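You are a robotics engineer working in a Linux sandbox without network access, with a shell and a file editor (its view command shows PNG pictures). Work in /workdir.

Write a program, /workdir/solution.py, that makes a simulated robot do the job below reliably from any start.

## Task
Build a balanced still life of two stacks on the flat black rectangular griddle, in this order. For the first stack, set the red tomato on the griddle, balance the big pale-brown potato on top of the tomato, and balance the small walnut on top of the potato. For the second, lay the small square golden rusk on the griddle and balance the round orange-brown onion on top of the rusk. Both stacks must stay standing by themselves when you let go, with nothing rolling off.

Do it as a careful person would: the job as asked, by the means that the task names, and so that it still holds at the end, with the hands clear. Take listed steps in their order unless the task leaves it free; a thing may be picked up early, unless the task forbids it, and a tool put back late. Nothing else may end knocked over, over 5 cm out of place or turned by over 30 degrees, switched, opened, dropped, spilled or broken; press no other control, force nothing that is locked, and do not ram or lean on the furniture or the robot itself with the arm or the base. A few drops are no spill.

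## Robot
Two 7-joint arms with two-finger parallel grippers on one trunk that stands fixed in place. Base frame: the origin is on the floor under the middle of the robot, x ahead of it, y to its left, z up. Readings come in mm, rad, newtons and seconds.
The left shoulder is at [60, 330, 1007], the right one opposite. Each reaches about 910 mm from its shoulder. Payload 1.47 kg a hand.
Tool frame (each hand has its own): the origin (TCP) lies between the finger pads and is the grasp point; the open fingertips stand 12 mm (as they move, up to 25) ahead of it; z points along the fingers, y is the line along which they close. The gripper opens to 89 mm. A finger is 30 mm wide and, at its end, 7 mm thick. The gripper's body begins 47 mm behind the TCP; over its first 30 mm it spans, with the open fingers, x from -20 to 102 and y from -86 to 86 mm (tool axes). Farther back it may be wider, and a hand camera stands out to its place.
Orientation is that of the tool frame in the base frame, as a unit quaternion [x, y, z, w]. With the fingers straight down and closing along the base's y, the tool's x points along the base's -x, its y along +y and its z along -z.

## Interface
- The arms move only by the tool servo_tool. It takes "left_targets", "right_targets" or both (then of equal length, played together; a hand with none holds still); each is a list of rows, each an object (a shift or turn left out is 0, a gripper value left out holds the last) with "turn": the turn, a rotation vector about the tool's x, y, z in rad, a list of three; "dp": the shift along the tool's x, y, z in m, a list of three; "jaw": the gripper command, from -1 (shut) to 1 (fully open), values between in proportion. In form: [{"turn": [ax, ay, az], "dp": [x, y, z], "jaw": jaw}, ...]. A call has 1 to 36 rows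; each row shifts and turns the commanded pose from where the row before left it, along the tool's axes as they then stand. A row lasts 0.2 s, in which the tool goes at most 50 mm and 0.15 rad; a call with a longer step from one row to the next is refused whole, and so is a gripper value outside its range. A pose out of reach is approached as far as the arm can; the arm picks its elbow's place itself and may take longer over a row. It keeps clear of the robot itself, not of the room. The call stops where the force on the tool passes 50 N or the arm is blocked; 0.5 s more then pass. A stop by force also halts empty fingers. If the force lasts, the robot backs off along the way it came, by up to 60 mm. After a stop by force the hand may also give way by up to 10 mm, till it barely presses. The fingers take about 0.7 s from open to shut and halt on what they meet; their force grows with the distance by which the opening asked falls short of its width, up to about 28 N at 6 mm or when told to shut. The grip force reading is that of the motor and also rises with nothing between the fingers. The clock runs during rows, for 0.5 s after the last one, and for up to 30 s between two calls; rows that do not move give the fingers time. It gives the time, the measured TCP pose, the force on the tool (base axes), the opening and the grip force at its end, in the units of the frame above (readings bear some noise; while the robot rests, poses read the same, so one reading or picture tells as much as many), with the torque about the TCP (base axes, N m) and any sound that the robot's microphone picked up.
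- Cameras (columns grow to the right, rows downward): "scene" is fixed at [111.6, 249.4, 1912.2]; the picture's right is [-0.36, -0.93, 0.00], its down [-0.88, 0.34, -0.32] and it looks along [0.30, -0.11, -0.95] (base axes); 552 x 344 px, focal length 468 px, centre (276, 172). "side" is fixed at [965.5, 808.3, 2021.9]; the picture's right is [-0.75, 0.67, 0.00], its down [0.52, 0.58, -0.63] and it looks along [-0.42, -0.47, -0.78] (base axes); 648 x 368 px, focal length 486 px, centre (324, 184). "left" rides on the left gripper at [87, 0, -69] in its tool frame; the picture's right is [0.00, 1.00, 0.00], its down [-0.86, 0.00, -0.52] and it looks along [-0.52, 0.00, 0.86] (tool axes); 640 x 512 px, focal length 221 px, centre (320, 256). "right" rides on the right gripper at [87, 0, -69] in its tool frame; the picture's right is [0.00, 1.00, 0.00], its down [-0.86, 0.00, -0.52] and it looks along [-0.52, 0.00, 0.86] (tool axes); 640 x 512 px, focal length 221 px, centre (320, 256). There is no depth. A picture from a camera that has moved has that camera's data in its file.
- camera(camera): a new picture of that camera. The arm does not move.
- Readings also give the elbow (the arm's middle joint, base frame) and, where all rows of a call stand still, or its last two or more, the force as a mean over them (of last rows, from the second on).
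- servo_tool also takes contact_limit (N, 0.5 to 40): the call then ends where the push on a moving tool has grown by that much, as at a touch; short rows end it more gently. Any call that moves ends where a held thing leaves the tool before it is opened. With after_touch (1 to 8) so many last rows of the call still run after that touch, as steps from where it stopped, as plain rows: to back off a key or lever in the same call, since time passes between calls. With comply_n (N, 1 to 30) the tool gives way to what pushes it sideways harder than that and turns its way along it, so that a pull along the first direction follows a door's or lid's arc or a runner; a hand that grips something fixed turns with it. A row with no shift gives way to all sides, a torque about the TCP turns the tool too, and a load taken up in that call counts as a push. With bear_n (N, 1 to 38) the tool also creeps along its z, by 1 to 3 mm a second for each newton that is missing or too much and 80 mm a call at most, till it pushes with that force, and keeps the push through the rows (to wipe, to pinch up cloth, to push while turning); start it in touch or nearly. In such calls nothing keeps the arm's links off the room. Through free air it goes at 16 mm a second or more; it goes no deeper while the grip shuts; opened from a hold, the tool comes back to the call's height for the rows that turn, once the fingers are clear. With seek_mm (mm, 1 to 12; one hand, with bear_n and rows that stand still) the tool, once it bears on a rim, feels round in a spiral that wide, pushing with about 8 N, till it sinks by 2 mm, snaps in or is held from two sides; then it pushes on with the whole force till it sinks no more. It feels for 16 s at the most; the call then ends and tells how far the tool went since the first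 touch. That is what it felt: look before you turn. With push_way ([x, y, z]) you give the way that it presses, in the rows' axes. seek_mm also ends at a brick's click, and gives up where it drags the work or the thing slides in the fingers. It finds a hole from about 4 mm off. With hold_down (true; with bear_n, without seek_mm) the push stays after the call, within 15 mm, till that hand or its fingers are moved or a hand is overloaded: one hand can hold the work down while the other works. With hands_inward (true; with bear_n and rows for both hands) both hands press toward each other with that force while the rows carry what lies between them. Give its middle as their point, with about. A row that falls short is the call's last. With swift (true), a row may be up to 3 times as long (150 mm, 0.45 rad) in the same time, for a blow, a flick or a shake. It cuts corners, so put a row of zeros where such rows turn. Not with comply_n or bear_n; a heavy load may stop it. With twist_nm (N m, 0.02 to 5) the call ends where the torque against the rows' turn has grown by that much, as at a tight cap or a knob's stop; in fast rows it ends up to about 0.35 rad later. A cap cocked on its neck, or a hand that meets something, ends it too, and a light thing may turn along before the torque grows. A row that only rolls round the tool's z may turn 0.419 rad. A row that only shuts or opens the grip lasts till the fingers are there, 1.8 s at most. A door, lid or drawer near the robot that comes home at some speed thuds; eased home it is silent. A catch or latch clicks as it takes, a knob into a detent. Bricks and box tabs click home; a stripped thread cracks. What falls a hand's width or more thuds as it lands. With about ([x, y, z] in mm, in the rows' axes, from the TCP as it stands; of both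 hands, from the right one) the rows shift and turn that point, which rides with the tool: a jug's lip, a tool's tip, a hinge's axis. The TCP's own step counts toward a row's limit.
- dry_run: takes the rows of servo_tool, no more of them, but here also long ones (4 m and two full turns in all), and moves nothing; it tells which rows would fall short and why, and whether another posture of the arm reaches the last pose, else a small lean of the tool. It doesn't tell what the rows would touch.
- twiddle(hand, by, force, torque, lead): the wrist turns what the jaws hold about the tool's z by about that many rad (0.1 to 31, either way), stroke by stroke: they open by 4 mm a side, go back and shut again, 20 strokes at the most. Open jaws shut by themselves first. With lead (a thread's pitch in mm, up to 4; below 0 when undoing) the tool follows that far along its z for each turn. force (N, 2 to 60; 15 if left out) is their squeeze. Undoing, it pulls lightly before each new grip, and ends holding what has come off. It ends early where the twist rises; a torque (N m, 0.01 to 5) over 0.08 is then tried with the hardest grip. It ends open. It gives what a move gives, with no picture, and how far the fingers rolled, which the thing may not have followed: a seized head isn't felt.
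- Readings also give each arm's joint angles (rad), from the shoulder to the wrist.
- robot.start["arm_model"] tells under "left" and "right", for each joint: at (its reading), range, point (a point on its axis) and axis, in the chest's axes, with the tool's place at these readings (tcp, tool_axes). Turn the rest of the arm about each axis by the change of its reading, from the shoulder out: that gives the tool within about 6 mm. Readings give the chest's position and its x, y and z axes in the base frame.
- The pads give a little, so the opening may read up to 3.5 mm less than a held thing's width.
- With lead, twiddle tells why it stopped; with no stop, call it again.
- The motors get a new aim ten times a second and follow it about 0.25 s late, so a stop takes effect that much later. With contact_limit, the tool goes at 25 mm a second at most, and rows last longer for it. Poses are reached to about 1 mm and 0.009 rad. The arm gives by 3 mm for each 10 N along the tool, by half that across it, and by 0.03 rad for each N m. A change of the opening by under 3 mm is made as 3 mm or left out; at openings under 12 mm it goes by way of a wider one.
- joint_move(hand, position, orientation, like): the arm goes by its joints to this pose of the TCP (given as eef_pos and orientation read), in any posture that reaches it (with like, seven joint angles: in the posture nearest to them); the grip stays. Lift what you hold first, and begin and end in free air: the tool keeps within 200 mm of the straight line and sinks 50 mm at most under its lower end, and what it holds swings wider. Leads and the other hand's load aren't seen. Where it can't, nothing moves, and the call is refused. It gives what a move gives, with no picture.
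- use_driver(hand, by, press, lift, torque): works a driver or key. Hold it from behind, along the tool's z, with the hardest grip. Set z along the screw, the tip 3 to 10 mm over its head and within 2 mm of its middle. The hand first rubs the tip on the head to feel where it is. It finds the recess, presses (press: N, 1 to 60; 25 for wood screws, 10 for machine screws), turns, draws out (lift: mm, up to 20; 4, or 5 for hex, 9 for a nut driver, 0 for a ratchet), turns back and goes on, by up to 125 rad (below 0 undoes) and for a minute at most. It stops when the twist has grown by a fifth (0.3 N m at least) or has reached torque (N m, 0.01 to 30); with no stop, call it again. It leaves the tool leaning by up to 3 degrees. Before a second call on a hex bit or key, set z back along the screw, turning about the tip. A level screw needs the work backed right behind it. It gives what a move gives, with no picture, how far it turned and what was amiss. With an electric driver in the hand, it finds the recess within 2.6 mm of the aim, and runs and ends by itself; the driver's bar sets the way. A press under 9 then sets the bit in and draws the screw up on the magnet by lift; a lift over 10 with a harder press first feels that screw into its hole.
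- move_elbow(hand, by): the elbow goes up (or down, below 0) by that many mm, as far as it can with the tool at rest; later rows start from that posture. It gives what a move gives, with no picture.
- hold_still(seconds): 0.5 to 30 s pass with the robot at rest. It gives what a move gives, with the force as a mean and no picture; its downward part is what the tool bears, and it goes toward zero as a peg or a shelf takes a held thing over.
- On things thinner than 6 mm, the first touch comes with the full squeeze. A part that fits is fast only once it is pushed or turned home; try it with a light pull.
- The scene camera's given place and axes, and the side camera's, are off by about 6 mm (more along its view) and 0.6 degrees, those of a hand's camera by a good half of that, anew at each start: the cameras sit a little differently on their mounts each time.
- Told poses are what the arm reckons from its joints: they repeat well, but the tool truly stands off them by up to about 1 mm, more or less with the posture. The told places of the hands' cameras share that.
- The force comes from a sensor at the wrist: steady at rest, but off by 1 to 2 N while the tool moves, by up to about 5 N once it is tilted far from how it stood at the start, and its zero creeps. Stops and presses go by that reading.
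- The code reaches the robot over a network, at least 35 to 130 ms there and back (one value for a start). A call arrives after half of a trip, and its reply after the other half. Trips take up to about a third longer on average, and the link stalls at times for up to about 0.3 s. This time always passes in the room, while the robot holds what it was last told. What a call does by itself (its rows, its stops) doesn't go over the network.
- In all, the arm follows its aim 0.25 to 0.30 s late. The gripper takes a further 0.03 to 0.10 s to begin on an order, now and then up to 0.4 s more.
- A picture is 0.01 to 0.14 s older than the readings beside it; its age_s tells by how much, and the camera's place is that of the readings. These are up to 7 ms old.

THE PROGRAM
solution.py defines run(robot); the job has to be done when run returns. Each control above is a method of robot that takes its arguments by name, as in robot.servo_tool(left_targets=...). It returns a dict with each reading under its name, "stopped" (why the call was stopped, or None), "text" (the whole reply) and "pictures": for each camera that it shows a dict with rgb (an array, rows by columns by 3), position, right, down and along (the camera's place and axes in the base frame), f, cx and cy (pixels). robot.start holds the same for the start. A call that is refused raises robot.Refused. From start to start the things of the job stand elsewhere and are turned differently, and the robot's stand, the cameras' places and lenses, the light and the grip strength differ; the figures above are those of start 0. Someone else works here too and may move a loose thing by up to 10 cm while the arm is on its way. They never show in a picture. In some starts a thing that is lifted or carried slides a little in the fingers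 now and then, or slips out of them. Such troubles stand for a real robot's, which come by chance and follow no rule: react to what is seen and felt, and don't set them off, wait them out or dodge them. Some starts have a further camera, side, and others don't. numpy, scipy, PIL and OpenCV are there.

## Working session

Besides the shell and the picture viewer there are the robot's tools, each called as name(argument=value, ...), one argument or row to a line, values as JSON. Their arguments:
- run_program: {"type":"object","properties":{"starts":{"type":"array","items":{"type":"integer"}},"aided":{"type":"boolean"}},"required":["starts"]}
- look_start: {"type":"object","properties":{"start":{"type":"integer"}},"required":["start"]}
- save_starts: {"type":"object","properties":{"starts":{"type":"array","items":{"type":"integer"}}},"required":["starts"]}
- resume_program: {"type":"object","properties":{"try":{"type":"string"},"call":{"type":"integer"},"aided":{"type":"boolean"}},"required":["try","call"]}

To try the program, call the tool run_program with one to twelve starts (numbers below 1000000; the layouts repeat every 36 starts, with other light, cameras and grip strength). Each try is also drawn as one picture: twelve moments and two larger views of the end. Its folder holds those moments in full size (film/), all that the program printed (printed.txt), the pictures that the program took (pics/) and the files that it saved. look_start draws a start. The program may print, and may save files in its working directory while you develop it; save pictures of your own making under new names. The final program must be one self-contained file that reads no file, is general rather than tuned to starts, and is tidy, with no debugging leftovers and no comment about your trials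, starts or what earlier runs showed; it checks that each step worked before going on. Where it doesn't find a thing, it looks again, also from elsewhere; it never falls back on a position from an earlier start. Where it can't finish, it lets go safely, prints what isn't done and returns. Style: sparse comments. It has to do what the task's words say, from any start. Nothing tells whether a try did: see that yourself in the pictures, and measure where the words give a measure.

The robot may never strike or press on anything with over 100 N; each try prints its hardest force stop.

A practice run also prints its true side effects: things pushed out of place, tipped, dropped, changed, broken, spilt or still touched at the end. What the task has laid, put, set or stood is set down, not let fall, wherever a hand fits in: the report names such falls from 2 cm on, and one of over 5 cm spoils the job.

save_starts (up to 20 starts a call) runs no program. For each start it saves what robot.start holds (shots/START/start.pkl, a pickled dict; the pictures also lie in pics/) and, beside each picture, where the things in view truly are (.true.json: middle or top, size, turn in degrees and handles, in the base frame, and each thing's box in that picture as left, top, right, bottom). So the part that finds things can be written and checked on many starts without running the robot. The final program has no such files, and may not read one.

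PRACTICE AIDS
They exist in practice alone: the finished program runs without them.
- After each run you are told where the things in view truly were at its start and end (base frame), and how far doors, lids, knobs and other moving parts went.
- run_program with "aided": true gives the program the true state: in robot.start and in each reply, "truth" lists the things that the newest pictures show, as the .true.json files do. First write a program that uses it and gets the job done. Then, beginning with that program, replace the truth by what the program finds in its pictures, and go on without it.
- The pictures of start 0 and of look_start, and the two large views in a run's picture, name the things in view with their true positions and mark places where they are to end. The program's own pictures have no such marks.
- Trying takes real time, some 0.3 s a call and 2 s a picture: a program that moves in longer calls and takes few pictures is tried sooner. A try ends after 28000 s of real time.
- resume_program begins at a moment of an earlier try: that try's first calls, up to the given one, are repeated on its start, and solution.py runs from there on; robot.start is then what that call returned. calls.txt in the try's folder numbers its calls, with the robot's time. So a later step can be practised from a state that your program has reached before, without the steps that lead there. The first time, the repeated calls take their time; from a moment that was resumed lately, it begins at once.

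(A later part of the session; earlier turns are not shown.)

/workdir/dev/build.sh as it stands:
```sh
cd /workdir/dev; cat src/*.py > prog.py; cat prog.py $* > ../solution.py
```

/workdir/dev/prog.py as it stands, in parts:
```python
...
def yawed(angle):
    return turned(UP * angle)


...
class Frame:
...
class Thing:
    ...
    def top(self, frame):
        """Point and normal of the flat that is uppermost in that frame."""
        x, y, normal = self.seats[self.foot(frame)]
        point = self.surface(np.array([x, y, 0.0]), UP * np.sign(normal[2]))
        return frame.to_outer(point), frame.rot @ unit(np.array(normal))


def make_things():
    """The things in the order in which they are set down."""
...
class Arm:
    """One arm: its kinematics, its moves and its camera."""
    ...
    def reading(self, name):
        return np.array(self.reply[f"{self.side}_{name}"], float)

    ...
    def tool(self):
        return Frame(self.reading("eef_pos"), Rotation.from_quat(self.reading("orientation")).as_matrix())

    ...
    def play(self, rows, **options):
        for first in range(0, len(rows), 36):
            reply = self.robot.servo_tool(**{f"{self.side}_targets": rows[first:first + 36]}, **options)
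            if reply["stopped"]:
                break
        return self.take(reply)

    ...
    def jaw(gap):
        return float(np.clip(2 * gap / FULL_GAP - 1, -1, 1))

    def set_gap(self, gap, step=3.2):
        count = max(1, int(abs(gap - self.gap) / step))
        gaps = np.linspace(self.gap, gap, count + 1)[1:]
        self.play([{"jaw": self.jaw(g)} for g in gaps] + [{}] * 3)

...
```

resume_program(
  try="024_start236",
  call=125,
  aided=true,
)

```text
start 236: the program ran to its end; ended at 187 s after 6 calls; force stops 0; side effects: none; picture: runs/027_start236/film.png
truly, at the start (base frame, mm): tomato middle [350.0, -38.0, 911.0], turned 7.0 degrees; iron griddle middle [554.0, -224.0, 901.0], turned -45.0 degrees; potato middle [299.0, -96.0, 914.0], turned -45.0 degrees; walnut middle [426.0, 45.0, 905.0], turned -45.0 degrees; hard rusk middle [764.0, -232.0, 902.0], turned 127.0 degrees; onion middle [852.0, -314.0, 920.0], turned 171.0 degrees; roaster lid middle [624.0, 87.0, 1005.0], turned 155.0 degrees; oval roaster middle [624.0, 87.0, 923.0], turned 155.0 degrees; cooker igniter button middle [452.0, -444.0, 745.0], slid to -0.0 (shut 0.0, open 5.0)
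truly, at the end (base frame, mm): tomato middle [476.0, -148.0, 915.0], turned -71.0 degrees; iron griddle middle [554.0, -224.0, 901.0], turned -45.0 degrees; potato middle [579.0, -225.0, 916.0], turned 79.0 degrees; walnut middle [426.0, 45.0, 905.0], turned -45.0 degrees; hard rusk middle [764.0, -232.0, 902.0], turned 127.0 degrees; onion middle [852.0, -314.0, 920.0], turned 171.0 degrees; roaster lid middle [624.0, 87.0, 1005.0], turned 155.0 degrees; oval roaster middle [624.0, 87.0, 923.0], turned 155.0 degrees; front left ring knob middle [403.0, -487.0, 745.0], turned to -0.0 degrees (shut 0.0, open 180.0); stock pot middle [918.0, -79.0, 975.0], turned -35.0 degrees
truly, parts that move: cooker igniter button slides from 0 (shut) to 5 (open) mm: -0 at the start, -0 to -0 on the way, -0 at the end; front left ring knob turns from 0 (shut) to 180 (open) degrees: -0 at the start, -0 to -0 on the way, -0 at the end
clock: 182.0
left_eef_pos: [260.0, 459.9, 1257.0]
left_orientation: [0.963, -0.147, 0.222, 0.034]
left_contact_force: [-0.3, -0.3, 0.6]
left_mean force: [-0.29, -0.27, 0.58]
left_ft_torque: [0.05, -0.03, 0.03]
left_finger_gap: 88.9
left_gripper_force: 0.1
left_joint angles: [-1.033, -0.766, -0.021, 1.911, 0.449, 1.862, -1.192]
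left_elbow: [-24.8, 188.2, 1255.1]
right_eef_pos: [477.6, -144.7, 966.3]
right_orientation: [0.944, -0.323, 0.045, 0.058]
right_contact_force: [-0.1, 0.2, -0.4]
right_mean force: [-0.12, 0.21, -0.28]
right_ft_torque: [-0.03, -0.03, 0.0]
right_finger_gap: 70.7
right_gripper_force: 0.2
right_joint angles: [-0.059, -0.024, 0.539, 2.068, -0.147, 1.122, 1.204]
right_elbow: [99.1, -305.2, 1301.0]
right joints allow a turn about the tool's z of: [1.745, -4.189]
chest position: [0.1, 0.1, 1007.1]
chest axes: [[1.0, 0.0, 0.0], [0.0, 1.0, 0.0], [0.0, 0.0, 1.0]]
('tomato', [476.0, -148.0, 915.0], -71.0, 7) ('potato', [579.0, -225.0, 916.0], 79.0, 167)
('tomato', [476.0, -148.0, 915.0], -71.0, 7) ('potato', [579.0, -225.0, 916.0], 79.0, 167)
('tomato', [476.0, -148.0, 915.0], -71.0, 7) ('potato', [579.0, -225.0, 916.0], 79.0, 167)
```

```bash
cd /workdir/dev; cat > rel_t.py <<'EOF'

def run(robot):
    np.set_printoptions(precision=2,suppress=True,linewidth=200)
    arm=Arm.__new__(Arm); arm.robot,arm.side=robot,'right'; arm.reply=robot.hold_still(seconds=0.5); arm.aim=arm.tool
    def show(tag):
        r=robot.camera(camera='right'); t={x['name']:x for x in r['truth']}
        print(tag,'gap %.1f'%arm.gap,arm.tool.pos,arm.reading('contact_force'),*[(n,t[n]['centre'],t[n]['yaw'],t[n]['tilt']) for n in('tomato','potato') if n in t])
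    show('held')
    g0=arm.gap
    VARIANT
EOF
sed "s/VARIANT/arm.play([{'jaw':arm.jaw(g)} for g in g0+np.arange(2,17,2)]+[{}]*8); show('done')/" rel_t.py > rel_run.py; sh build.sh rel_run.py
```

```text
(no output)
```

resume_program(
  try="024_start236",
  call=124,
  aided=true,
)

```text
start 236: the program ran to its end; ended at 183 s after 4 calls; force stops 0; side effects: none; picture: runs/028_start236/film.png
truly, at the start (base frame, mm): tomato middle [350.0, -38.0, 911.0], turned 7.0 degrees; iron griddle middle [554.0, -224.0, 901.0], turned -45.0 degrees; potato middle [299.0, -96.0, 914.0], turned -45.0 degrees; walnut middle [426.0, 45.0, 905.0], turned -45.0 degrees; hard rusk middle [764.0, -232.0, 902.0], turned 127.0 degrees; onion middle [852.0, -314.0, 920.0], turned 171.0 degrees; roaster lid middle [624.0, 87.0, 1005.0], turned 155.0 degrees; oval roaster middle [624.0, 87.0, 923.0], turned 155.0 degrees; cooker igniter button middle [452.0, -444.0, 745.0], slid to -0.0 (shut 0.0, open 5.0)
truly, at the end (base frame, mm): tomato middle [476.0, -148.0, 915.0], turned -72.0 degrees; iron griddle middle [554.0, -224.0, 901.0], turned -45.0 degrees; potato middle [477.0, -145.0, 961.0], turned -45.0 degrees; walnut middle [426.0, 45.0, 905.0], turned -45.0 degrees; hard rusk middle [764.0, -232.0, 902.0], turned 127.0 degrees; onion middle [852.0, -314.0, 920.0], turned 171.0 degrees; roaster lid middle [624.0, 87.0, 1005.0], turned 155.0 degrees; oval roaster middle [624.0, 87.0, 923.0], turned 155.0 degrees; front left ring knob middle [403.0, -487.0, 745.0], turned to -0.0 degrees (shut 0.0, open 180.0); stock pot middle [918.0, -79.0, 975.0], turned -35.0 degrees
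truly, parts that move: cooker igniter button slides from 0 (shut) to 5 (open) mm: -0 at the start, -0 to -0 on the way, -0 at the end; front left ring knob turns from 0 (shut) to 180 (open) degrees: -0 at the start, -0 to -0 on the way, -0 at the end
held gap 56.4 [ 478.  -144.4  967.1] [ 0.2  0.2 -0.7] ('tomato', [476.0, -148.0, 915.0], -72.0, 7) ('potato', [477.0, -145.0, 961.0], -45.0, 9)
done gap 70.7 [ 477.8 -144.6  966.1] [0.  0.1 0. ] ('tomato', [476.0, -148.0, 915.0], -72.0, 7) ('potato', [477.0, -145.0, 961.0], -45.0, 9)
```

```bash
cd /workdir/dev; cat > rel_t.py <<'EOF'

def run(robot):
    import time
    np.set_printoptions(precision=2,suppress=True,linewidth=200)
    arm=Arm.__new__(Arm); arm.robot,arm.side=robot,'right'; arm.aim=Frame()
    def show(tag):
        r=robot.camera(camera='right'); t={x['name']:x for x in r['truth']}
        print(tag,arm.reply['clock'],'gap %.1f'%arm.gap,arm.tool.pos,arm.reading('contact_force'),*[(n,t[n]['centre'],t[n]['yaw'],t[n]['tilt']) for n in('tomato','potato') if n in t])
    g0=56.4
    VARIANT
EOF
sed "s/VARIANT/arm.play([{'jaw':arm.jaw(g)} for g in g0+np.arange(2,17,2)]+[{}]*8); show('done')/" rel_t.py > rel_run.py; sh build.sh rel_run.py
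```

```text
(no output)
```

resume_program(
  try="024_start236",
  call=124,
  aided=true,
)

```text
start 236: the program ran to its end; ended at 182 s after 2 calls; force stops 0; side effects: none; picture: runs/029_start236/film.png
truly, at the start (base frame, mm): tomato middle [350.0, -38.0, 911.0], turned 7.0 degrees; iron griddle middle [554.0, -224.0, 901.0], turned -45.0 degrees; potato middle [299.0, -96.0, 914.0], turned -45.0 degrees; walnut middle [426.0, 45.0, 905.0], turned -45.0 degrees; hard rusk middle [764.0, -232.0, 902.0], turned 127.0 degrees; onion middle [852.0, -314.0, 920.0], turned 171.0 degrees; roaster lid middle [624.0, 87.0, 1005.0], turned 155.0 degrees; oval roaster middle [624.0, 87.0, 923.0], turned 155.0 degrees; cooker igniter button middle [452.0, -444.0, 745.0], slid to -0.0 (shut 0.0, open 5.0)
truly, at the end (base frame, mm): tomato middle [476.0, -148.0, 915.0], turned -71.0 degrees; iron griddle middle [554.0, -224.0, 901.0], turned -45.0 degrees; potato middle [579.0, -225.0, 916.0], turned 79.0 degrees; walnut middle [426.0, 45.0, 905.0], turned -45.0 degrees; hard rusk middle [764.0, -232.0, 902.0], turned 127.0 degrees; onion middle [852.0, -314.0, 920.0], turned 171.0 degrees; roaster lid middle [624.0, 87.0, 1005.0], turned 155.0 degrees; oval roaster middle [624.0, 87.0, 923.0], turned 155.0 degrees; front left ring knob middle [403.0, -487.0, 745.0], turned to -0.0 degrees (shut 0.0, open 180.0); stock pot middle [918.0, -79.0, 975.0], turned -35.0 degrees
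truly, parts that move: cooker igniter button slides from 0 (shut) to 5 (open) mm: -0 at the start, -0 to -0 on the way, -0 at the end; front left ring knob turns from 0 (shut) to 180 (open) degrees: -0 at the start, -0 to -0 on the way, -0 at the end
done 182.0 gap 70.7 [ 477.7 -144.6  966.2] [ 0.   0.3 -0.3] ('tomato', [476.0, -148.0, 915.0], -71.0, 7) ('potato', [579.0, -225.0, 916.0], 79.0, 167)
```

```bash
cd /workdir/runs; ls 024_start236; ls -d 02[5-9]*; cat 029_start236/calls.txt | tail -4
```

```text
calls.txt
film
film.png
log.txt
pics
pics.pkl
printed.txt
room.pkl
solution.py
025_start236
026_start236
027_start236
028_start236
029_start236
123 178.1 s servo_tool
124 178.2 s camera
125 182.0 s servo_tool
126 182.0 s camera
```

```bash
cd /workdir/dev; sed "s/VARIANT/arm.play([{'jaw':arm.jaw(g0+2)}]); [show('t') for _ in range(6)]/" rel_t.py > rel_run.py; sh build.sh rel_run.py
```

```text
(no output)
```

resume_program(
  try="024_start236",
  call=124,
  aided=true,
)

```text
start 236: the program ran to its end; ended at 180 s after 7 calls; force stops 0; side effects: none; picture: runs/030_start236/film.png
truly, at the start (base frame, mm): tomato middle [350.0, -38.0, 911.0], turned 7.0 degrees; iron griddle middle [554.0, -224.0, 901.0], turned -45.0 degrees; potato middle [299.0, -96.0, 914.0], turned -45.0 degrees; walnut middle [426.0, 45.0, 905.0], turned -45.0 degrees; hard rusk middle [764.0, -232.0, 902.0], turned 127.0 degrees; onion middle [852.0, -314.0, 920.0], turned 171.0 degrees; roaster lid middle [624.0, 87.0, 1005.0], turned 155.0 degrees; oval roaster middle [624.0, 87.0, 923.0], turned 155.0 degrees; cooker igniter button middle [452.0, -444.0, 745.0], slid to -0.0 (shut 0.0, open 5.0)
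truly, at the end (base frame, mm): tomato middle [456.0, -143.0, 915.0], turned -81.0 degrees; iron griddle middle [554.0, -224.0, 901.0], turned -45.0 degrees; potato middle [500.0, -164.0, 931.0], turned -30.0 degrees; walnut middle [426.0, 45.0, 905.0], turned -45.0 degrees; hard rusk middle [764.0, -232.0, 902.0], turned 127.0 degrees; onion middle [852.0, -314.0, 920.0], turned 171.0 degrees; roaster lid middle [624.0, 87.0, 1005.0], turned 155.0 degrees; oval roaster middle [624.0, 87.0, 923.0], turned 155.0 degrees; front left ring knob middle [403.0, -487.0, 745.0], turned to -0.0 degrees (shut 0.0, open 180.0); stock pot middle [918.0, -79.0, 975.0], turned -35.0 degrees
truly, parts that move: cooker igniter button slides from 0 (shut) to 5 (open) mm: -0 at the start, -0 to -0 on the way, -0 at the end; front left ring knob turns from 0 (shut) to 180 (open) degrees: -0 at the start, -0 to -0 on the way, -0 at the end
t 179.5 gap 58.8 [ 477.8 -144.4  965.9] [-0.1 -0.2  0. ] ('tomato', [456.0, -142.0, 916.0], -82.0, 14) ('potato', [500.0, -164.0, 931.0], -30.0, 47)
t 179.5 gap 58.8 [ 477.8 -144.4  965.9] [-0.1 -0.2  0. ] ('tomato', [456.0, -142.0, 915.0], -81.0, 8) ('potato', [500.0, -164.0, 931.0], -30.0, 47)
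t 179.5 gap 58.8 [ 477.8 -144.4  965.9] [-0.1 -0.2  0. ] ('tomato', [456.0, -143.0, 915.0], -81.0, 7) ('potato', [500.0, -164.0, 931.0], -30.0, 47)
t 179.5 gap 58.8 [ 477.8 -144.4  965.9] [-0.1 -0.2  0. ] ('tomato', [456.0, -143.0, 915.0], -81.0, 7) ('potato', [500.0, -164.0, 931.0], -30.0, 47)
t 179.5 gap 58.8 [ 477.8 -144.4  965.9] [-0.1 -0.2  0. ] ('tomato', [456.0, -143.0, 915.0], -81.0, 7) ('potato', [500.0, -164.0, 931.0], -30.0, 47)
t 179.5 gap 58.8 [ 477.8 -144.4  965.9] [-0.1 -0.2  0. ] ('tomato', [456.0, -143.0, 915.0], -81.0, 7) ('potato', [500.0, -164.0, 931.0], -30.0, 47)
```

```bash
cd /workdir/dev; sed "s/VARIANT/time.sleep(0.12); arm.play([{'jaw':arm.jaw(g)} for g in g0+np.arange(2,17,2)]+[{}]*8); show('done')/" rel_t.py > rel_run.py; sh build.sh rel_run.py
```

```text
(no output)
```

resume_program(
  try="024_start236",
  call=124,
  aided=true,
)

```text
start 236: the program ran to its end; ended at 182 s after 2 calls; force stops 0; side effects: none; picture: runs/031_start236/film.png
truly, at the start (base frame, mm): tomato middle [350.0, -38.0, 911.0], turned 7.0 degrees; iron griddle middle [554.0, -224.0, 901.0], turned -45.0 degrees; potato middle [299.0, -96.0, 914.0], turned -45.0 degrees; walnut middle [426.0, 45.0, 905.0], turned -45.0 degrees; hard rusk middle [764.0, -232.0, 902.0], turned 127.0 degrees; onion middle [852.0, -314.0, 920.0], turned 171.0 degrees; roaster lid middle [624.0, 87.0, 1005.0], turned 155.0 degrees; oval roaster middle [624.0, 87.0, 923.0], turned 155.0 degrees; cooker igniter button middle [452.0, -444.0, 745.0], slid to -0.0 (shut 0.0, open 5.0)
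truly, at the end (base frame, mm): tomato middle [476.0, -148.0, 915.0], turned -71.0 degrees; iron griddle middle [554.0, -224.0, 901.0], turned -45.0 degrees; potato middle [546.0, -261.0, 916.0], turned 72.0 degrees; walnut middle [426.0, 45.0, 905.0], turned -45.0 degrees; hard rusk middle [764.0, -232.0, 902.0], turned 127.0 degrees; onion middle [852.0, -314.0, 920.0], turned 171.0 degrees; roaster lid middle [624.0, 87.0, 1005.0], turned 155.0 degrees; oval roaster middle [624.0, 87.0, 923.0], turned 155.0 degrees; front left ring knob middle [403.0, -487.0, 745.0], turned to -0.0 degrees (shut 0.0, open 180.0); stock pot middle [918.0, -79.0, 975.0], turned -35.0 degrees
truly, parts that move: cooker igniter button slides from 0 (shut) to 5 (open) mm: -0 at the start, -0 to -0 on the way, -0 at the end; front left ring knob turns from 0 (shut) to 180 (open) degrees: -0 at the start, -0 to -0 on the way, -0 at the end
done 182.1 gap 70.7 [ 477.8 -144.6  966.2] [-0.2  0.2 -0.2] ('tomato', [476.0, -148.0, 915.0], -71.0, 7) ('potato', [546.0, -261.0, 916.0], 72.0, 166)
```

```bash
cd /workdir/dev; cat > rel_run.py <<'EOF'

def run(robot):
    def p(r):
        t={x['name']:x for x in r.get('truth') or []}
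        print(r['clock'],[r.get('right_'+k) for k in ('eef_pos','contact_force','mean force','ft_torque','finger_gap','gripper_force')],t.get('potato',{}).get('centre'),r['stopped'],[k for k in r if 'sound' in k or 'slid' in k])
    p(robot.start)
    for _ in range(4): p(robot.hold_still(seconds=0.5))
EOF
sh build.sh rel_run.py
```

```text
(no output)
```

resume_program(
  try="024_start236",
  call=123,
  aided=true,
)

```text
start 236: the program ran to its end; ended at 182 s after 4 calls; force stops 0; side effects: potato is still touched; picture: runs/032_start236/film.png
truly, at the start (base frame, mm): tomato middle [350.0, -38.0, 911.0], turned 7.0 degrees; iron griddle middle [554.0, -224.0, 901.0], turned -45.0 degrees; potato middle [299.0, -96.0, 914.0], turned -45.0 degrees; walnut middle [426.0, 45.0, 905.0], turned -45.0 degrees; hard rusk middle [764.0, -232.0, 902.0], turned 127.0 degrees; onion middle [852.0, -314.0, 920.0], turned 171.0 degrees; roaster lid middle [624.0, 87.0, 1005.0], turned 155.0 degrees; oval roaster middle [624.0, 87.0, 923.0], turned 155.0 degrees; cooker igniter button middle [452.0, -444.0, 745.0], slid to -0.0 (shut 0.0, open 5.0)
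truly, at the end (base frame, mm): tomato middle [476.0, -148.0, 915.0], turned -72.0 degrees; iron griddle middle [554.0, -224.0, 901.0], turned -45.0 degrees; potato middle [477.0, -146.0, 961.0], turned -45.0 degrees; walnut middle [426.0, 45.0, 905.0], turned -45.0 degrees; hard rusk middle [764.0, -232.0, 902.0], turned 127.0 degrees; onion middle [852.0, -314.0, 920.0], turned 171.0 degrees; roaster lid middle [624.0, 87.0, 1005.0], turned 155.0 degrees; oval roaster middle [624.0, 87.0, 923.0], turned 155.0 degrees; front left ring knob middle [403.0, -487.0, 745.0], turned to -0.0 degrees (shut 0.0, open 180.0); stock pot middle [918.0, -79.0, 975.0], turned -35.0 degrees
truly, parts that move: cooker igniter button slides from 0 (shut) to 5 (open) mm: -0 at the start, -0 to -0 on the way, -0 at the end; front left ring knob turns from 0 (shut) to 180 (open) degrees: -0 at the start, -0 to -0 on the way, -0 at the end; back left ring knob turns from 0 (shut) to 180 (open) degrees: -0 at the start, -0 to -0 on the way, -0 at the end
178.1 [[477.7, -144.5, 967.1], [0.3, 0.3, -0.8], [0.19, 0.21, -0.86], [0.03, 0.0, 0.0], 56.4, 18.1] [477.0, -145.0, 961.0] None []
179.2 [[477.7, -144.6, 967.1], [0.1, 0.3, -0.7], [0.2, 0.29, -0.66], [0.01, -0.01, 0.01], 56.4, 17.6] [477.0, -145.0, 961.0] None []
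180.2 [[477.6, -144.6, 967.1], [0.0, 0.3, -0.8], [0.12, 0.26, -0.63], [0.01, -0.02, 0.01], 56.4, 17.8] [477.0, -145.0, 961.0] None []
181.3 [[477.6, -144.6, 967.1], [0.1, 0.3, -0.7], [0.07, 0.23, -0.69], [0.0, 0.02, 0.0], 56.4, 17.6] [477.0, -146.0, 961.0] None []
182.4 [[477.6, -144.6, 967.1], [-0.2, 0.2, -0.8], [0.04, 0.23, -0.73], [0.01, -0.03, 0.01], 56.4, 17.5] [477.0, -146.0, 961.0] None []
```

```bash
cd /workdir/dev; sed "s/VARIANT/import random; d=random.SystemRandom().uniform(0.5,4); print('delay',d); time.sleep(d); arm.play([{'jaw':arm.jaw(g)} for g in g0+np.arange(2,17,2)]+[{}]*8); show('done')/" rel_t.py > rel_run.py; sh build.sh rel_run.py
```

```text
(no output)
```

resume_program(
  try="024_start236",
  call=124,
  aided=true,
)

```text
start 236: the program ran to its end; ended at 184 s after 2 calls; force stops 0; side effects: none; picture: runs/033_start236/film.png
truly, at the start (base frame, mm): tomato middle [350.0, -38.0, 911.0], turned 7.0 degrees; iron griddle middle [554.0, -224.0, 901.0], turned -45.0 degrees; potato middle [299.0, -96.0, 914.0], turned -45.0 degrees; walnut middle [426.0, 45.0, 905.0], turned -45.0 degrees; hard rusk middle [764.0, -232.0, 902.0], turned 127.0 degrees; onion middle [852.0, -314.0, 920.0], turned 171.0 degrees; roaster lid middle [624.0, 87.0, 1005.0], turned 155.0 degrees; oval roaster middle [624.0, 87.0, 923.0], turned 155.0 degrees; cooker igniter button middle [452.0, -444.0, 745.0], slid to -0.0 (shut 0.0, open 5.0)
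truly, at the end (base frame, mm): tomato middle [468.0, -148.0, 915.0], turned -74.0 degrees; iron griddle middle [554.0, -224.0, 901.0], turned -45.0 degrees; potato middle [507.0, -212.0, 921.0], turned 43.0 degrees; walnut middle [426.0, 45.0, 905.0], turned -45.0 degrees; hard rusk middle [764.0, -232.0, 902.0], turned 127.0 degrees; onion middle [852.0, -314.0, 920.0], turned 171.0 degrees; roaster lid middle [624.0, 87.0, 1005.0], turned 155.0 degrees; oval roaster middle [624.0, 87.0, 923.0], turned 155.0 degrees; front left ring knob middle [403.0, -487.0, 745.0], turned to -0.0 degrees (shut 0.0, open 180.0); stock pot middle [918.0, -79.0, 975.0], turned -35.0 degrees
truly, parts that move: cooker igniter button slides from 0 (shut) to 5 (open) mm: -0 at the start, -0 to -0 on the way, -0 at the end; front left ring knob turns from 0 (shut) to 180 (open) degrees: -0 at the start, -0 to -0 on the way, -0 at the end
delay 2.3387228878238613
done 184.3 gap 70.7 [ 478.  -144.5  966.1] [-0.3  0.1 -0.3] ('tomato', [468.0, -148.0, 915.0], -74.0, 7) ('potato', [507.0, -212.0, 921.0], 43.0, 84)
```

resume_program(
  try="024_start236",
  call=124,
  aided=true,
)

```text
start 236: the program ran to its end; ended at 184 s after 2 calls; force stops 0; side effects: none; picture: runs/034_start236/film.png
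truly, at the start (base frame, mm): tomato middle [350.0, -38.0, 911.0], turned 7.0 degrees; iron griddle middle [554.0, -224.0, 901.0], turned -45.0 degrees; potato middle [299.0, -96.0, 914.0], turned -45.0 degrees; walnut middle [426.0, 45.0, 905.0], turned -45.0 degrees; hard rusk middle [764.0, -232.0, 902.0], turned 127.0 degrees; onion middle [852.0, -314.0, 920.0], turned 171.0 degrees; roaster lid middle [624.0, 87.0, 1005.0], turned 155.0 degrees; oval roaster middle [624.0, 87.0, 923.0], turned 155.0 degrees; cooker igniter button middle [452.0, -444.0, 745.0], slid to -0.0 (shut 0.0, open 5.0)
truly, at the end (base frame, mm): tomato middle [475.0, -148.0, 915.0], turned -71.0 degrees; iron griddle middle [554.0, -224.0, 901.0], turned -45.0 degrees; potato middle [549.0, -227.0, 916.0], turned 42.0 degrees; walnut middle [426.0, 45.0, 905.0], turned -45.0 degrees; hard rusk middle [764.0, -232.0, 902.0], turned 127.0 degrees; onion middle [852.0, -314.0, 920.0], turned 171.0 degrees; roaster lid middle [624.0, 87.0, 1005.0], turned 155.0 degrees; oval roaster middle [624.0, 87.0, 923.0], turned 155.0 degrees; front left ring knob middle [403.0, -487.0, 745.0], turned to -0.0 degrees (shut 0.0, open 180.0); stock pot middle [918.0, -79.0, 975.0], turned -35.0 degrees
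truly, parts that move: cooker igniter button slides from 0 (shut) to 5 (open) mm: -0 at the start, -0 to -0 on the way, -0 at the end; front left ring knob turns from 0 (shut) to 180 (open) degrees: -0 at the start, -0 to -0 on the way, -0 at the end
delay 1.7737120939417839
done 183.8 gap 70.7 [ 478.  -144.5  966.1] [-0.2  0.  -0.4] ('tomato', [475.0, -148.0, 915.0], -71.0, 7) ('potato', [549.0, -227.0, 916.0], 42.0, 167)
```

resume_program(
  try="024_start236",
  call=124,
  aided=true,
)

```text
start 236: the program ran to its end; ended at 185 s after 2 calls; force stops 0; side effects: none; picture: runs/035_start236/film.png
truly, at the start (base frame, mm): tomato middle [350.0, -38.0, 911.0], turned 7.0 degrees; iron griddle middle [554.0, -224.0, 901.0], turned -45.0 degrees; potato middle [299.0, -96.0, 914.0], turned -45.0 degrees; walnut middle [426.0, 45.0, 905.0], turned -45.0 degrees; hard rusk middle [764.0, -232.0, 902.0], turned 127.0 degrees; onion middle [852.0, -314.0, 920.0], turned 171.0 degrees; roaster lid middle [624.0, 87.0, 1005.0], turned 155.0 degrees; oval roaster middle [624.0, 87.0, 923.0], turned 155.0 degrees; cooker igniter button middle [452.0, -444.0, 745.0], slid to -0.0 (shut 0.0, open 5.0)
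truly, at the end (base frame, mm): tomato middle [476.0, -148.0, 915.0], turned -71.0 degrees; iron griddle middle [554.0, -224.0, 901.0], turned -45.0 degrees; potato middle [550.0, -225.0, 916.0], turned 43.0 degrees; walnut middle [426.0, 45.0, 905.0], turned -45.0 degrees; hard rusk middle [764.0, -232.0, 902.0], turned 127.0 degrees; onion middle [852.0, -314.0, 920.0], turned 171.0 degrees; roaster lid middle [624.0, 87.0, 1005.0], turned 155.0 degrees; oval roaster middle [624.0, 87.0, 923.0], turned 155.0 degrees; front left ring knob middle [403.0, -487.0, 745.0], turned to -0.0 degrees (shut 0.0, open 180.0); stock pot middle [918.0, -79.0, 975.0], turned -35.0 degrees
truly, parts that move: cooker igniter button slides from 0 (shut) to 5 (open) mm: -0 at the start, -0 to -0 on the way, -0 at the end; front left ring knob turns from 0 (shut) to 180 (open) degrees: -0 at the start, -0 to -0 on the way, -0 at the end
delay 2.8663126943606176
done 184.8 gap 70.7 [ 478.  -144.5  966.1] [ 0.2  0.2 -0.3] ('tomato', [476.0, -148.0, 915.0], -71.0, 7) ('potato', [550.0, -225.0, 916.0], 43.0, 167)
```

```bash
cd /workdir/dev; python - <<'EOF'
from prog import *
np.set_printoptions(precision=2,suppress=True,linewidth=200)
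T=make_things()
for t in T[:2]:
    print(t.name,'COM',t.mass_centre, 'vol',ConvexHull(t.shape).volume/1000)
t=T[0]; print(t.top(Frame()))
h=ConvexHull(t.shape)
for eq,s in zip(h.equations,h.simplices):
    if abs(eq[2])>0.93: print('bottom' if eq[2]<0 else 'top',eq[:3],t.shape[s][:,:2].ravel())
EOF
cat > rel_run.py <<'EOF'

def run(robot):
    np.set_printoptions(precision=2,suppress=True,linewidth=200)
    arm=Arm.__new__(Arm); arm.robot,arm.side=robot,'right'; arm.aim=Frame()
    def show(tag):
        t={x['name']:x for x in arm.reply['truth']}
        print(tag,arm.reply['clock'],'gap %.1f'%arm.gap,arm.reading('gripper_force'),arm.tool.pos,arm.reply.get('right_mean force'),*[(n,t[n]['centre'],t[n]['yaw'],t[n]['tilt']) for n in('tomato','potato') if n in t])
    for _ in range(2): arm.play([{}]*3); show('still')
    for g in (53.2,56.4,59.6,62.8,70): arm.play([{'jaw':arm.jaw(g)}]+[{}]*2); show('open %.1f'%g)
EOF
sh build.sh rel_run.py
```

```text
tomato COM [-1.3  -1.01  0.02] vol 55.65639066666668
potato COM [ 0.68 -1.21 -2.29] vol 134.76571216666667
(array([-0.5 , -1.5 , 22.06]), array([-0.16,  0.04,  0.99]))
bottom [-0.08 -0.03 -1.  ] [-15.2  -3.6 -11.3  -8.3 -11.5  -0.6]
top [0.02 0.35 0.94] [-1.  12.9 -8.8  9.8  7.5  2.8]
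bottom [ 0.15  0.23 -0.96] [ 1.4 10.4  5.  15.2  8.4  9.5]
bottom [ 0.15  0.23 -0.96] [ 1.4 10.4  5.  15.2 -4.9 13.2]
bottom [-0.11  0.05 -0.99] [-11.3   9.4  -4.9  13.2 -11.5  -0.6]
bottom [-0.15  0.05 -0.99] [-11.3   9.4 -15.2  -3.6 -11.5  -0.6]
top [0.02 0.35 0.94] [ 6.3  8.7 -1.  12.9  7.5  2.8]
top [-0.15 -0.02  0.99] [  8.8  -7.9 -13.5   6.7 -18.4   0. ]
top [-0.19 -0.15  0.97] [  8.8  -7.9 -15.7 -10.8 -18.4   0. ]
top [-0.19 -0.16  0.97] [  8.8  -7.9 -15.7 -10.8   3.7 -14.6]
top [-0.13  0.02  0.99] [  9.6  -2.8   8.8  -7.9 -13.5   6.7]
top [-0.08  0.15  0.99] [ 9.6 -2.8 -8.8  9.8  7.5  2.8]
top [-0.08  0.15  0.99] [  9.6  -2.8 -13.5   6.7  -8.8   9.8]
bottom [-0.05 -0.03 -1.  ] [ -6.  -10.2 -11.3  -8.3 -11.5  -0.6]
bottom [ 0.  0. -1.] [ -6.  -10.2  -4.9  13.2 -11.5  -0.6]
bottom [-0.07 -0.08 -0.99] [ -7.2 -15.2  -6.  -10.2 -11.3  -8.3]
bottom [ 0.19 -0.01 -0.98] [  6.5 -10.6  12.8  -5.3   8.4   9.5]
bottom [ 0.13 -0.   -0.99] [  6.5 -10.6   1.4  10.4   8.4   9.5]
bottom [ 0.22 -0.23 -0.95] [ -0.1 -13.6   6.5 -10.6   7.8 -16.3]
bottom [-0.02 -0.09 -1.  ] [ -0.1 -13.6  -7.2 -15.2  -6.  -10.2]
bottom [ 0.12 -0.   -0.99] [ -0.1 -13.6   6.5 -10.6   1.4  10.4]
bottom [ 0.05  0.   -1.  ] [ -0.1 -13.6   1.4  10.4  -4.9  13.2]
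bottom [ 0.03 -0.   -1.  ] [ -0.1 -13.6  -6.  -10.2  -4.9  13.2]
```

resume_program(
  try="024_start236",
  call=124,
  aided=true,
)

```text
start 236: the program ran to its end; ended at 187 s after 7 calls; force stops 0; side effects: none; picture: runs/036_start236/film.png
truly, at the start (base frame, mm): tomato middle [350.0, -38.0, 911.0], turned 7.0 degrees; iron griddle middle [554.0, -224.0, 901.0], turned -45.0 degrees; potato middle [299.0, -96.0, 914.0], turned -45.0 degrees; walnut middle [426.0, 45.0, 905.0], turned -45.0 degrees; hard rusk middle [764.0, -232.0, 902.0], turned 127.0 degrees; onion middle [852.0, -314.0, 920.0], turned 171.0 degrees; roaster lid middle [624.0, 87.0, 1005.0], turned 155.0 degrees; oval roaster middle [624.0, 87.0, 923.0], turned 155.0 degrees; cooker igniter button middle [452.0, -444.0, 745.0], slid to -0.0 (shut 0.0, open 5.0)
truly, at the end (base frame, mm): tomato middle [476.0, -148.0, 915.0], turned -72.0 degrees; iron griddle middle [554.0, -224.0, 901.0], turned -45.0 degrees; potato middle [514.0, -220.0, 920.0], turned 41.0 degrees; walnut middle [426.0, 45.0, 905.0], turned -45.0 degrees; hard rusk middle [764.0, -232.0, 902.0], turned 127.0 degrees; onion middle [852.0, -314.0, 920.0], turned 171.0 degrees; roaster lid middle [624.0, 87.0, 1005.0], turned 155.0 degrees; oval roaster middle [624.0, 87.0, 923.0], turned 155.0 degrees; front left ring knob middle [403.0, -487.0, 745.0], turned to -0.0 degrees (shut 0.0, open 180.0); stock pot middle [918.0, -79.0, 975.0], turned -35.0 degrees
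truly, parts that move: cooker igniter button slides from 0 (shut) to 5 (open) mm: -0 at the start, -0 to -0 on the way, -0 at the end; front left ring knob turns from 0 (shut) to 180 (open) degrees: -0 at the start, -0 to -0 on the way, -0 at the end
still 179.4 gap 56.4 17.2 [ 478.  -144.4  967.1] [0.19, 0.29, -0.65] ('tomato', [476.0, -148.0, 915.0], -72.0, 7) ('potato', [477.0, -146.0, 961.0], -45.0, 9)
still 180.6 gap 56.4 17.2 [ 477.9 -144.4  967.1] [0.1, 0.26, -0.64] ('tomato', [476.0, -148.0, 915.0], -72.0, 7) ('potato', [477.0, -146.0, 961.0], -45.0, 9)
open 53.2 181.7 gap 56.7 17.3 [ 477.9 -144.4  967.1] [0.07, 0.22, -0.7] ('tomato', [476.0, -148.0, 915.0], -72.0, 8) ('potato', [477.0, -146.0, 961.0], -45.0, 9)
open 56.4 183.4 gap 56.7 0.0 [ 476.8 -144.8  966. ] [0.06, -0.07, -0.15] ('tomato', [476.0, -148.0, 915.0], -72.0, 7) ('potato', [514.0, -220.0, 920.0], 41.0, 113)
open 59.6 184.6 gap 60.1 0.1 [ 476.8 -144.8  966. ] [0.01, -0.13, -0.05] ('tomato', [476.0, -148.0, 915.0], -72.0, 7) ('potato', [514.0, -220.0, 920.0], 41.0, 113)
open 62.8 185.8 gap 62.9 0.0 [ 476.8 -144.8  966. ] [0.02, -0.16, -0.03] ('tomato', [476.0, -148.0, 915.0], -72.0, 7) ('potato', [514.0, -220.0, 920.0], 41.0, 113)
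open 70.0 187.2 gap 69.9 0.1 [ 476.8 -144.8  966. ] [0.0, -0.19, -0.05] ('tomato', [476.0, -148.0, 915.0], -72.0, 7) ('potato', [514.0, -220.0, 920.0], 41.0, 113)
```

```bash
cd /workdir/dev; cat > walk_t.py <<'EOF'

def run(robot):
    np.set_printoptions(precision=1,suppress=True,linewidth=200)
    arm=Arm.__new__(Arm); arm.robot,arm.side=robot,'right'; arm.aim=Frame()
    arm.play([{}])
    R=yawed(np.radians(-72))
    def rel():
        t={x['name']:x for x in arm.reply['truth']}
        if 'tomato' not in t: t['tomato']=dict(centre=[476,-148,915],tilt=-1)
        return R.T@(np.array(t['potato']['centre'])-t['tomato']['centre']),t['potato']['tilt'],t['tomato']['tilt']
    def sink(by,over):
        step=np.r_[np.clip(over-arm.tool.pos,-3,3)[:2]*0.8,-by]; arm.aim=arm.tool
        arm.play([{"dp":(step@arm.tool.rot/1000).tolist()}]+[{}]*3); return arm.reply['right_mean force'][2]
    base=np.array([476.0,-146.3,0]); 
    for k in range(9):
        d=np.array(START)+k*np.array(STEP); over=base+R@np.r_[d,0]; offs=[]
        sink(0,over); free=sink(0,over)
        for _ in range(12):
            f=sink(1.0,over); offs.append((arm.tool.pos-over)[:2])
            if abs(f-free)>0.8: break
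        a=rel(); arm.play([{'jaw':arm.jaw(g)} for g in arm.gap+np.arange(2,17,2)]+[{}]*8); b=rel()
        print(d,'off',np.hypot(*np.array(offs).T),'dF %.1f'%(f-free),a,'->',b)
        if b[0][2]<40: break
        arm.set_gap(49.9); arm.play([{'dp':(np.array([0,0,4.0])@arm.tool.rot/1000).tolist()}]+[{}]*2)
EOF
sed "s/START/(0,0)/; s/STEP/(0,1.0)/" walk_t.py > rel_run.py; sh build.sh rel_run.py
```

```text
(no output)
```

resume_program(
  try="024_start236",
  call=116,
  aided=true,
)

```text
start 236: the program ran to its end; ended at 236 s after 40 calls; force stops 0; side effects: potato is still touched; picture: runs/037_start236/film.png
truly, at the start (base frame, mm): tomato middle [350.0, -38.0, 911.0], turned 7.0 degrees; iron griddle middle [554.0, -224.0, 901.0], turned -45.0 degrees; potato middle [299.0, -96.0, 914.0], turned -45.0 degrees; walnut middle [426.0, 45.0, 905.0], turned -45.0 degrees; hard rusk middle [764.0, -232.0, 902.0], turned 127.0 degrees; onion middle [852.0, -314.0, 920.0], turned 171.0 degrees; roaster lid middle [624.0, 87.0, 1005.0], turned 155.0 degrees; oval roaster middle [624.0, 87.0, 923.0], turned 155.0 degrees; cooker igniter button middle [452.0, -444.0, 745.0], slid to -0.0 (shut 0.0, open 5.0)
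truly, at the end (base frame, mm): tomato middle [458.0, -138.0, 915.0], turned -72.0 degrees; iron griddle middle [554.0, -224.0, 901.0], turned -45.0 degrees; potato middle [498.0, -178.0, 931.0], turned -11.0 degrees; walnut middle [426.0, 45.0, 905.0], turned -45.0 degrees; hard rusk middle [764.0, -232.0, 902.0], turned 127.0 degrees; onion middle [852.0, -314.0, 920.0], turned 171.0 degrees; roaster lid middle [624.0, 87.0, 1005.0], turned 155.0 degrees; oval roaster middle [624.0, 87.0, 923.0], turned 155.0 degrees; front left ring knob middle [403.0, -487.0, 745.0], turned to -0.0 degrees (shut 0.0, open 180.0); stock pot middle [918.0, -79.0, 975.0], turned -35.0 degrees
truly, parts that move: cooker igniter button slides from 0 (shut) to 5 (open) mm: -0 at the start, -0 to -0 on the way, -0 at the end; front left ring knob turns from 0 (shut) to 180 (open) degrees: -0 at the start, -0 to -0 on the way, -0 at the end; back left ring knob turns from 0 (shut) to 180 (open) degrees: -0 at the start, -0 to -0 on the way, -0 at the end
[0. 0.] off [0.7 0.3 0.3 0.4 0.9 0.5 0.4 0.5] dF 0.9 (array([-0.3, -1. , 46. ]), 9, 8) -> (array([ 0.3,  1. , 46. ]), 8, 7)
[0. 1.] off [0.1 0.3 0.7 0.3 0.8] dF 2.2 (array([ 0.3,  1. , 46. ]), 8, 7) -> (array([ 0.3,  1. , 45. ]), 8, 7)
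[0. 2.] off [0.2 0.2 0.2 0.3] dF 1.7 (array([ 0.6,  1.9, 46. ]), 9, 7) -> (array([ 0.6,  1.9, 46. ]), 8, 7)
[0. 3.] off [0.2 0.1 0.1 0.5] dF 2.2 (array([ 1.2,  3.8, 46. ]), 9, 7) -> (array([50.4, 25.7, 16. ]), 60, 7)
```

```bash
cd /workdir/dev; sed "s/START/(0,-2)/; s/STEP/(0,-1.0)/" walk_t.py > rel_run.py; sh build.sh rel_run.py
```

```text
(no output)
```

resume_program(
  try="024_start236",
  call=116,
  aided=true,
)

```text
start 236: the program ran to its end; ended at 220 s after 31 calls; force stops 0; side effects: none; picture: runs/038_start236/film.png
truly, at the start (base frame, mm): tomato middle [350.0, -38.0, 911.0], turned 7.0 degrees; iron griddle middle [554.0, -224.0, 901.0], turned -45.0 degrees; potato middle [299.0, -96.0, 914.0], turned -45.0 degrees; walnut middle [426.0, 45.0, 905.0], turned -45.0 degrees; hard rusk middle [764.0, -232.0, 902.0], turned 127.0 degrees; onion middle [852.0, -314.0, 920.0], turned 171.0 degrees; roaster lid middle [624.0, 87.0, 1005.0], turned 155.0 degrees; oval roaster middle [624.0, 87.0, 923.0], turned 155.0 degrees; cooker igniter button middle [452.0, -444.0, 745.0], slid to -0.0 (shut 0.0, open 5.0)
truly, at the end (base frame, mm): tomato middle [480.0, -146.0, 915.0], turned -73.0 degrees; iron griddle middle [554.0, -224.0, 901.0], turned -45.0 degrees; potato middle [388.0, -147.0, 920.0], turned -69.0 degrees; walnut middle [426.0, 45.0, 905.0], turned -45.0 degrees; hard rusk middle [764.0, -232.0, 902.0], turned 127.0 degrees; onion middle [852.0, -314.0, 920.0], turned 171.0 degrees; roaster lid middle [624.0, 87.0, 1005.0], turned 155.0 degrees; oval roaster middle [624.0, 87.0, 923.0], turned 155.0 degrees; front left ring knob middle [403.0, -487.0, 745.0], turned to -0.0 degrees (shut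 0.0, open 180.0)
truly, parts that move: cooker igniter button slides from 0 (shut) to 5 (open) mm: -0 at the start, -0 to -0 on the way, -0 at the end; front left ring knob turns from 0 (shut) to 180 (open) degrees: -0 at the start, -0 to -0 on the way, -0 at the end
[ 0. -2.] off [0.3 0.7 0.2 0.2 0.8 0.9 0.6 0.8] dF 1.2 (array([-0.6, -1.9, 46. ]), 8, 7) -> (array([ 0.3, -2.2, 46. ]), 8, 7)
[ 0. -3.] off [0.6 0.4 0.6 0.5 0.5] dF 2.7 (array([-0.3, -4.1, 46. ]), 8, 7) -> (array([ -0.5, -11.4,  45. ]), 16, 7)
[ 0. -4.] off [0.9 0.3 0.1 0.5] dF 1.6 (array([ -6.8, -14.6,  43. ]), 16, 7) -> (array([-27.5, -87.8,   5. ]), 113, 7)
```

```bash
cd /workdir/dev; sed "s/START/(-2,-0.5)/; s/STEP/(-1.5,0.3)/" walk_t.py > rel_run.py; sh build.sh rel_run.py
```

```text
(no output)
```

resume_program(
  try="024_start236",
  call=116,
  aided=true,
)

```text
start 236: the program ran to its end; ended at 286 s after 69 calls; force stops 0; side effects: none; picture: runs/039_start236/film.png
truly, at the start (base frame, mm): tomato middle [350.0, -38.0, 911.0], turned 7.0 degrees; iron griddle middle [554.0, -224.0, 901.0], turned -45.0 degrees; potato middle [299.0, -96.0, 914.0], turned -45.0 degrees; walnut middle [426.0, 45.0, 905.0], turned -45.0 degrees; hard rusk middle [764.0, -232.0, 902.0], turned 127.0 degrees; onion middle [852.0, -314.0, 920.0], turned 171.0 degrees; roaster lid middle [624.0, 87.0, 1005.0], turned 155.0 degrees; oval roaster middle [624.0, 87.0, 923.0], turned 155.0 degrees; cooker igniter button middle [452.0, -444.0, 745.0], slid to -0.0 (shut 0.0, open 5.0)
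truly, at the end (base frame, mm): tomato middle [508.0, -168.0, 915.0], turned -75.0 degrees; iron griddle middle [554.0, -224.0, 901.0], turned -45.0 degrees; potato middle [443.0, -128.0, 918.0], turned -71.0 degrees; walnut middle [426.0, 45.0, 905.0], turned -45.0 degrees; hard rusk middle [764.0, -232.0, 902.0], turned 127.0 degrees; onion middle [852.0, -314.0, 920.0], turned 171.0 degrees; roaster lid middle [624.0, 87.0, 1005.0], turned 155.0 degrees; oval roaster middle [624.0, 87.0, 923.0], turned 155.0 degrees; front left ring knob middle [403.0, -487.0, 745.0], turned to -0.0 degrees (shut 0.0, open 180.0); stock pot middle [918.0, -79.0, 975.0], turned -35.0 degrees
truly, parts that move: cooker igniter button slides from 0 (shut) to 5 (open) mm: -0 at the start, -0 to -0 on the way, -0 at the end; front left ring knob turns from 0 (shut) to 180 (open) degrees: -0 at the start, -0 to -0 on the way, -0 at the end
[-2.  -0.5] off [1.2 0.4 0.3 0.3 0.4 0.1 0.1 0.4] dF 1.7 (array([-3.5, -1. , 46. ]), 8, 8) -> (array([-3.2, -0. , 46. ]), 9, 7)
[-3.5 -0.2] off [0.2 0.2 0.7 0.3 0.3] dF 2.7 (array([-4.1,  0.3, 45. ]), 9, 7) -> (array([-4.1,  0.3, 45. ]), 9, 7)
[-5.   0.1] off [0.3 0.5 0.6 0.9] dF 1.2 (array([-5.7, -1.3, 45. ]), 9, 7) -> (array([-5.7, -1.3, 45. ]), 9, 7)
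[-6.5  0.4] off [0.6 0.5 0.4 0.6 1. ] dF 2.8 (array([-7.6, -0.7, 45. ]), 9, 7) -> (array([-7.6, -0.7, 45. ]), 9, 7)
[-8.   0.7] off [0.7 0.8 0.3 0.4 0.5] dF 2.1 (array([-9.5, -0.1, 44. ]), 9, 7) -> (array([-9.5, -0.1, 45. ]), 9, 7)
[-9.5  1. ] off [0.3 0.4 0.2 0.3] dF 0.9 (array([-11.7,  -0.4,  44. ]), 9, 7) -> (array([-13.6,   0.2,  44. ]), 12, 10)
[-11.    1.3] off [0.7 0.4 0.2 0.3] dF 0.9 (array([-16.1,  -1.1,  44. ]), 11, 7) -> (array([-58.1, -49.5,   3. ]), 0, 7)
```

```bash
cd /workdir/dev; sed "s/START/(1,-1.5)/; s/STEP/(1.2,-0.3)/" walk_t.py > rel_run.py; sh build.sh rel_run.py
```

```text
(no output)
```

resume_program(
  try="024_start236",
  call=116,
  aided=true,
)

```text
start 236: the program ran to its end; ended at 268 s after 58 calls; force stops 0; side effects: none; picture: runs/040_start236/film.png
truly, at the start (base frame, mm): tomato middle [350.0, -38.0, 911.0], turned 7.0 degrees; iron griddle middle [554.0, -224.0, 901.0], turned -45.0 degrees; potato middle [299.0, -96.0, 914.0], turned -45.0 degrees; walnut middle [426.0, 45.0, 905.0], turned -45.0 degrees; hard rusk middle [764.0, -232.0, 902.0], turned 127.0 degrees; onion middle [852.0, -314.0, 920.0], turned 171.0 degrees; roaster lid middle [624.0, 87.0, 1005.0], turned 155.0 degrees; oval roaster middle [624.0, 87.0, 923.0], turned 155.0 degrees; cooker igniter button middle [452.0, -444.0, 745.0], slid to -0.0 (shut 0.0, open 5.0)
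truly, at the end (base frame, mm): tomato middle [522.0, -110.0, 915.0], turned -68.0 degrees; iron griddle middle [554.0, -224.0, 901.0], turned -45.0 degrees; potato middle [471.0, -141.0, 918.0], turned -10.0 degrees; walnut middle [426.0, 45.0, 905.0], turned -45.0 degrees; hard rusk middle [764.0, -232.0, 902.0], turned 127.0 degrees; onion middle [852.0, -314.0, 920.0], turned 171.0 degrees; roaster lid middle [624.0, 87.0, 1005.0], turned 155.0 degrees; oval roaster middle [624.0, 87.0, 923.0], turned 155.0 degrees; front left ring knob middle [403.0, -487.0, 745.0], turned to -0.0 degrees (shut 0.0, open 180.0); stock pot middle [918.0, -79.0, 975.0], turned -35.0 degrees
truly, parts that move: cooker igniter button slides from 0 (shut) to 5 (open) mm: -0 at the start, -0 to -0 on the way, -0 at the end; front left ring knob turns from 0 (shut) to 180 (open) degrees: -0 at the start, -0 to -0 on the way, -0 at the end
[ 1.  -1.5] off [0.6 0.5 0.6 0.7 1.1 0.5 0.5 0.6] dF 1.8 (array([ 0. , -3.2, 46. ]), 8, 7) -> (array([ 1. , -3.5, 46. ]), 7, 7)
[ 2.2 -1.8] off [0.9 0.2 0.2 0.9] dF 2.0 (array([ 0.3, -2.2, 46. ]), 8, 7) -> (array([ 1. , -3.5, 46. ]), 7, 7)
[ 3.4 -2.1] off [0.8 0.3 0.1 0.1] dF 1.1 (array([ 2.2, -2.8, 46. ]), 8, 7) -> (array([ 2.9, -4.1, 46. ]), 7, 7)
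[ 4.6 -2.4] off [0.7 0.6 0.7 1. ] dF 2.4 (array([ 2.9, -4.1, 46. ]), 8, 7) -> (array([  3.3, -12.6,  45. ]), 17, 7)
[ 5.8 -2.7] off [0.5 0.6 0.7 0.8] dF 1.8 (array([  2.9, -13.6,  45. ]), 18, 7) -> (array([  4.9, -23.7,  41. ]), 25, 7)
[ 7. -3.] off [0.6 0.7 0.5 0.6 1. ] dF 1.1 (array([  6.3, -32.5,  36. ]), 34, 7) -> (array([ 13.7, -58.1,   3. ]), 0, 7)
```

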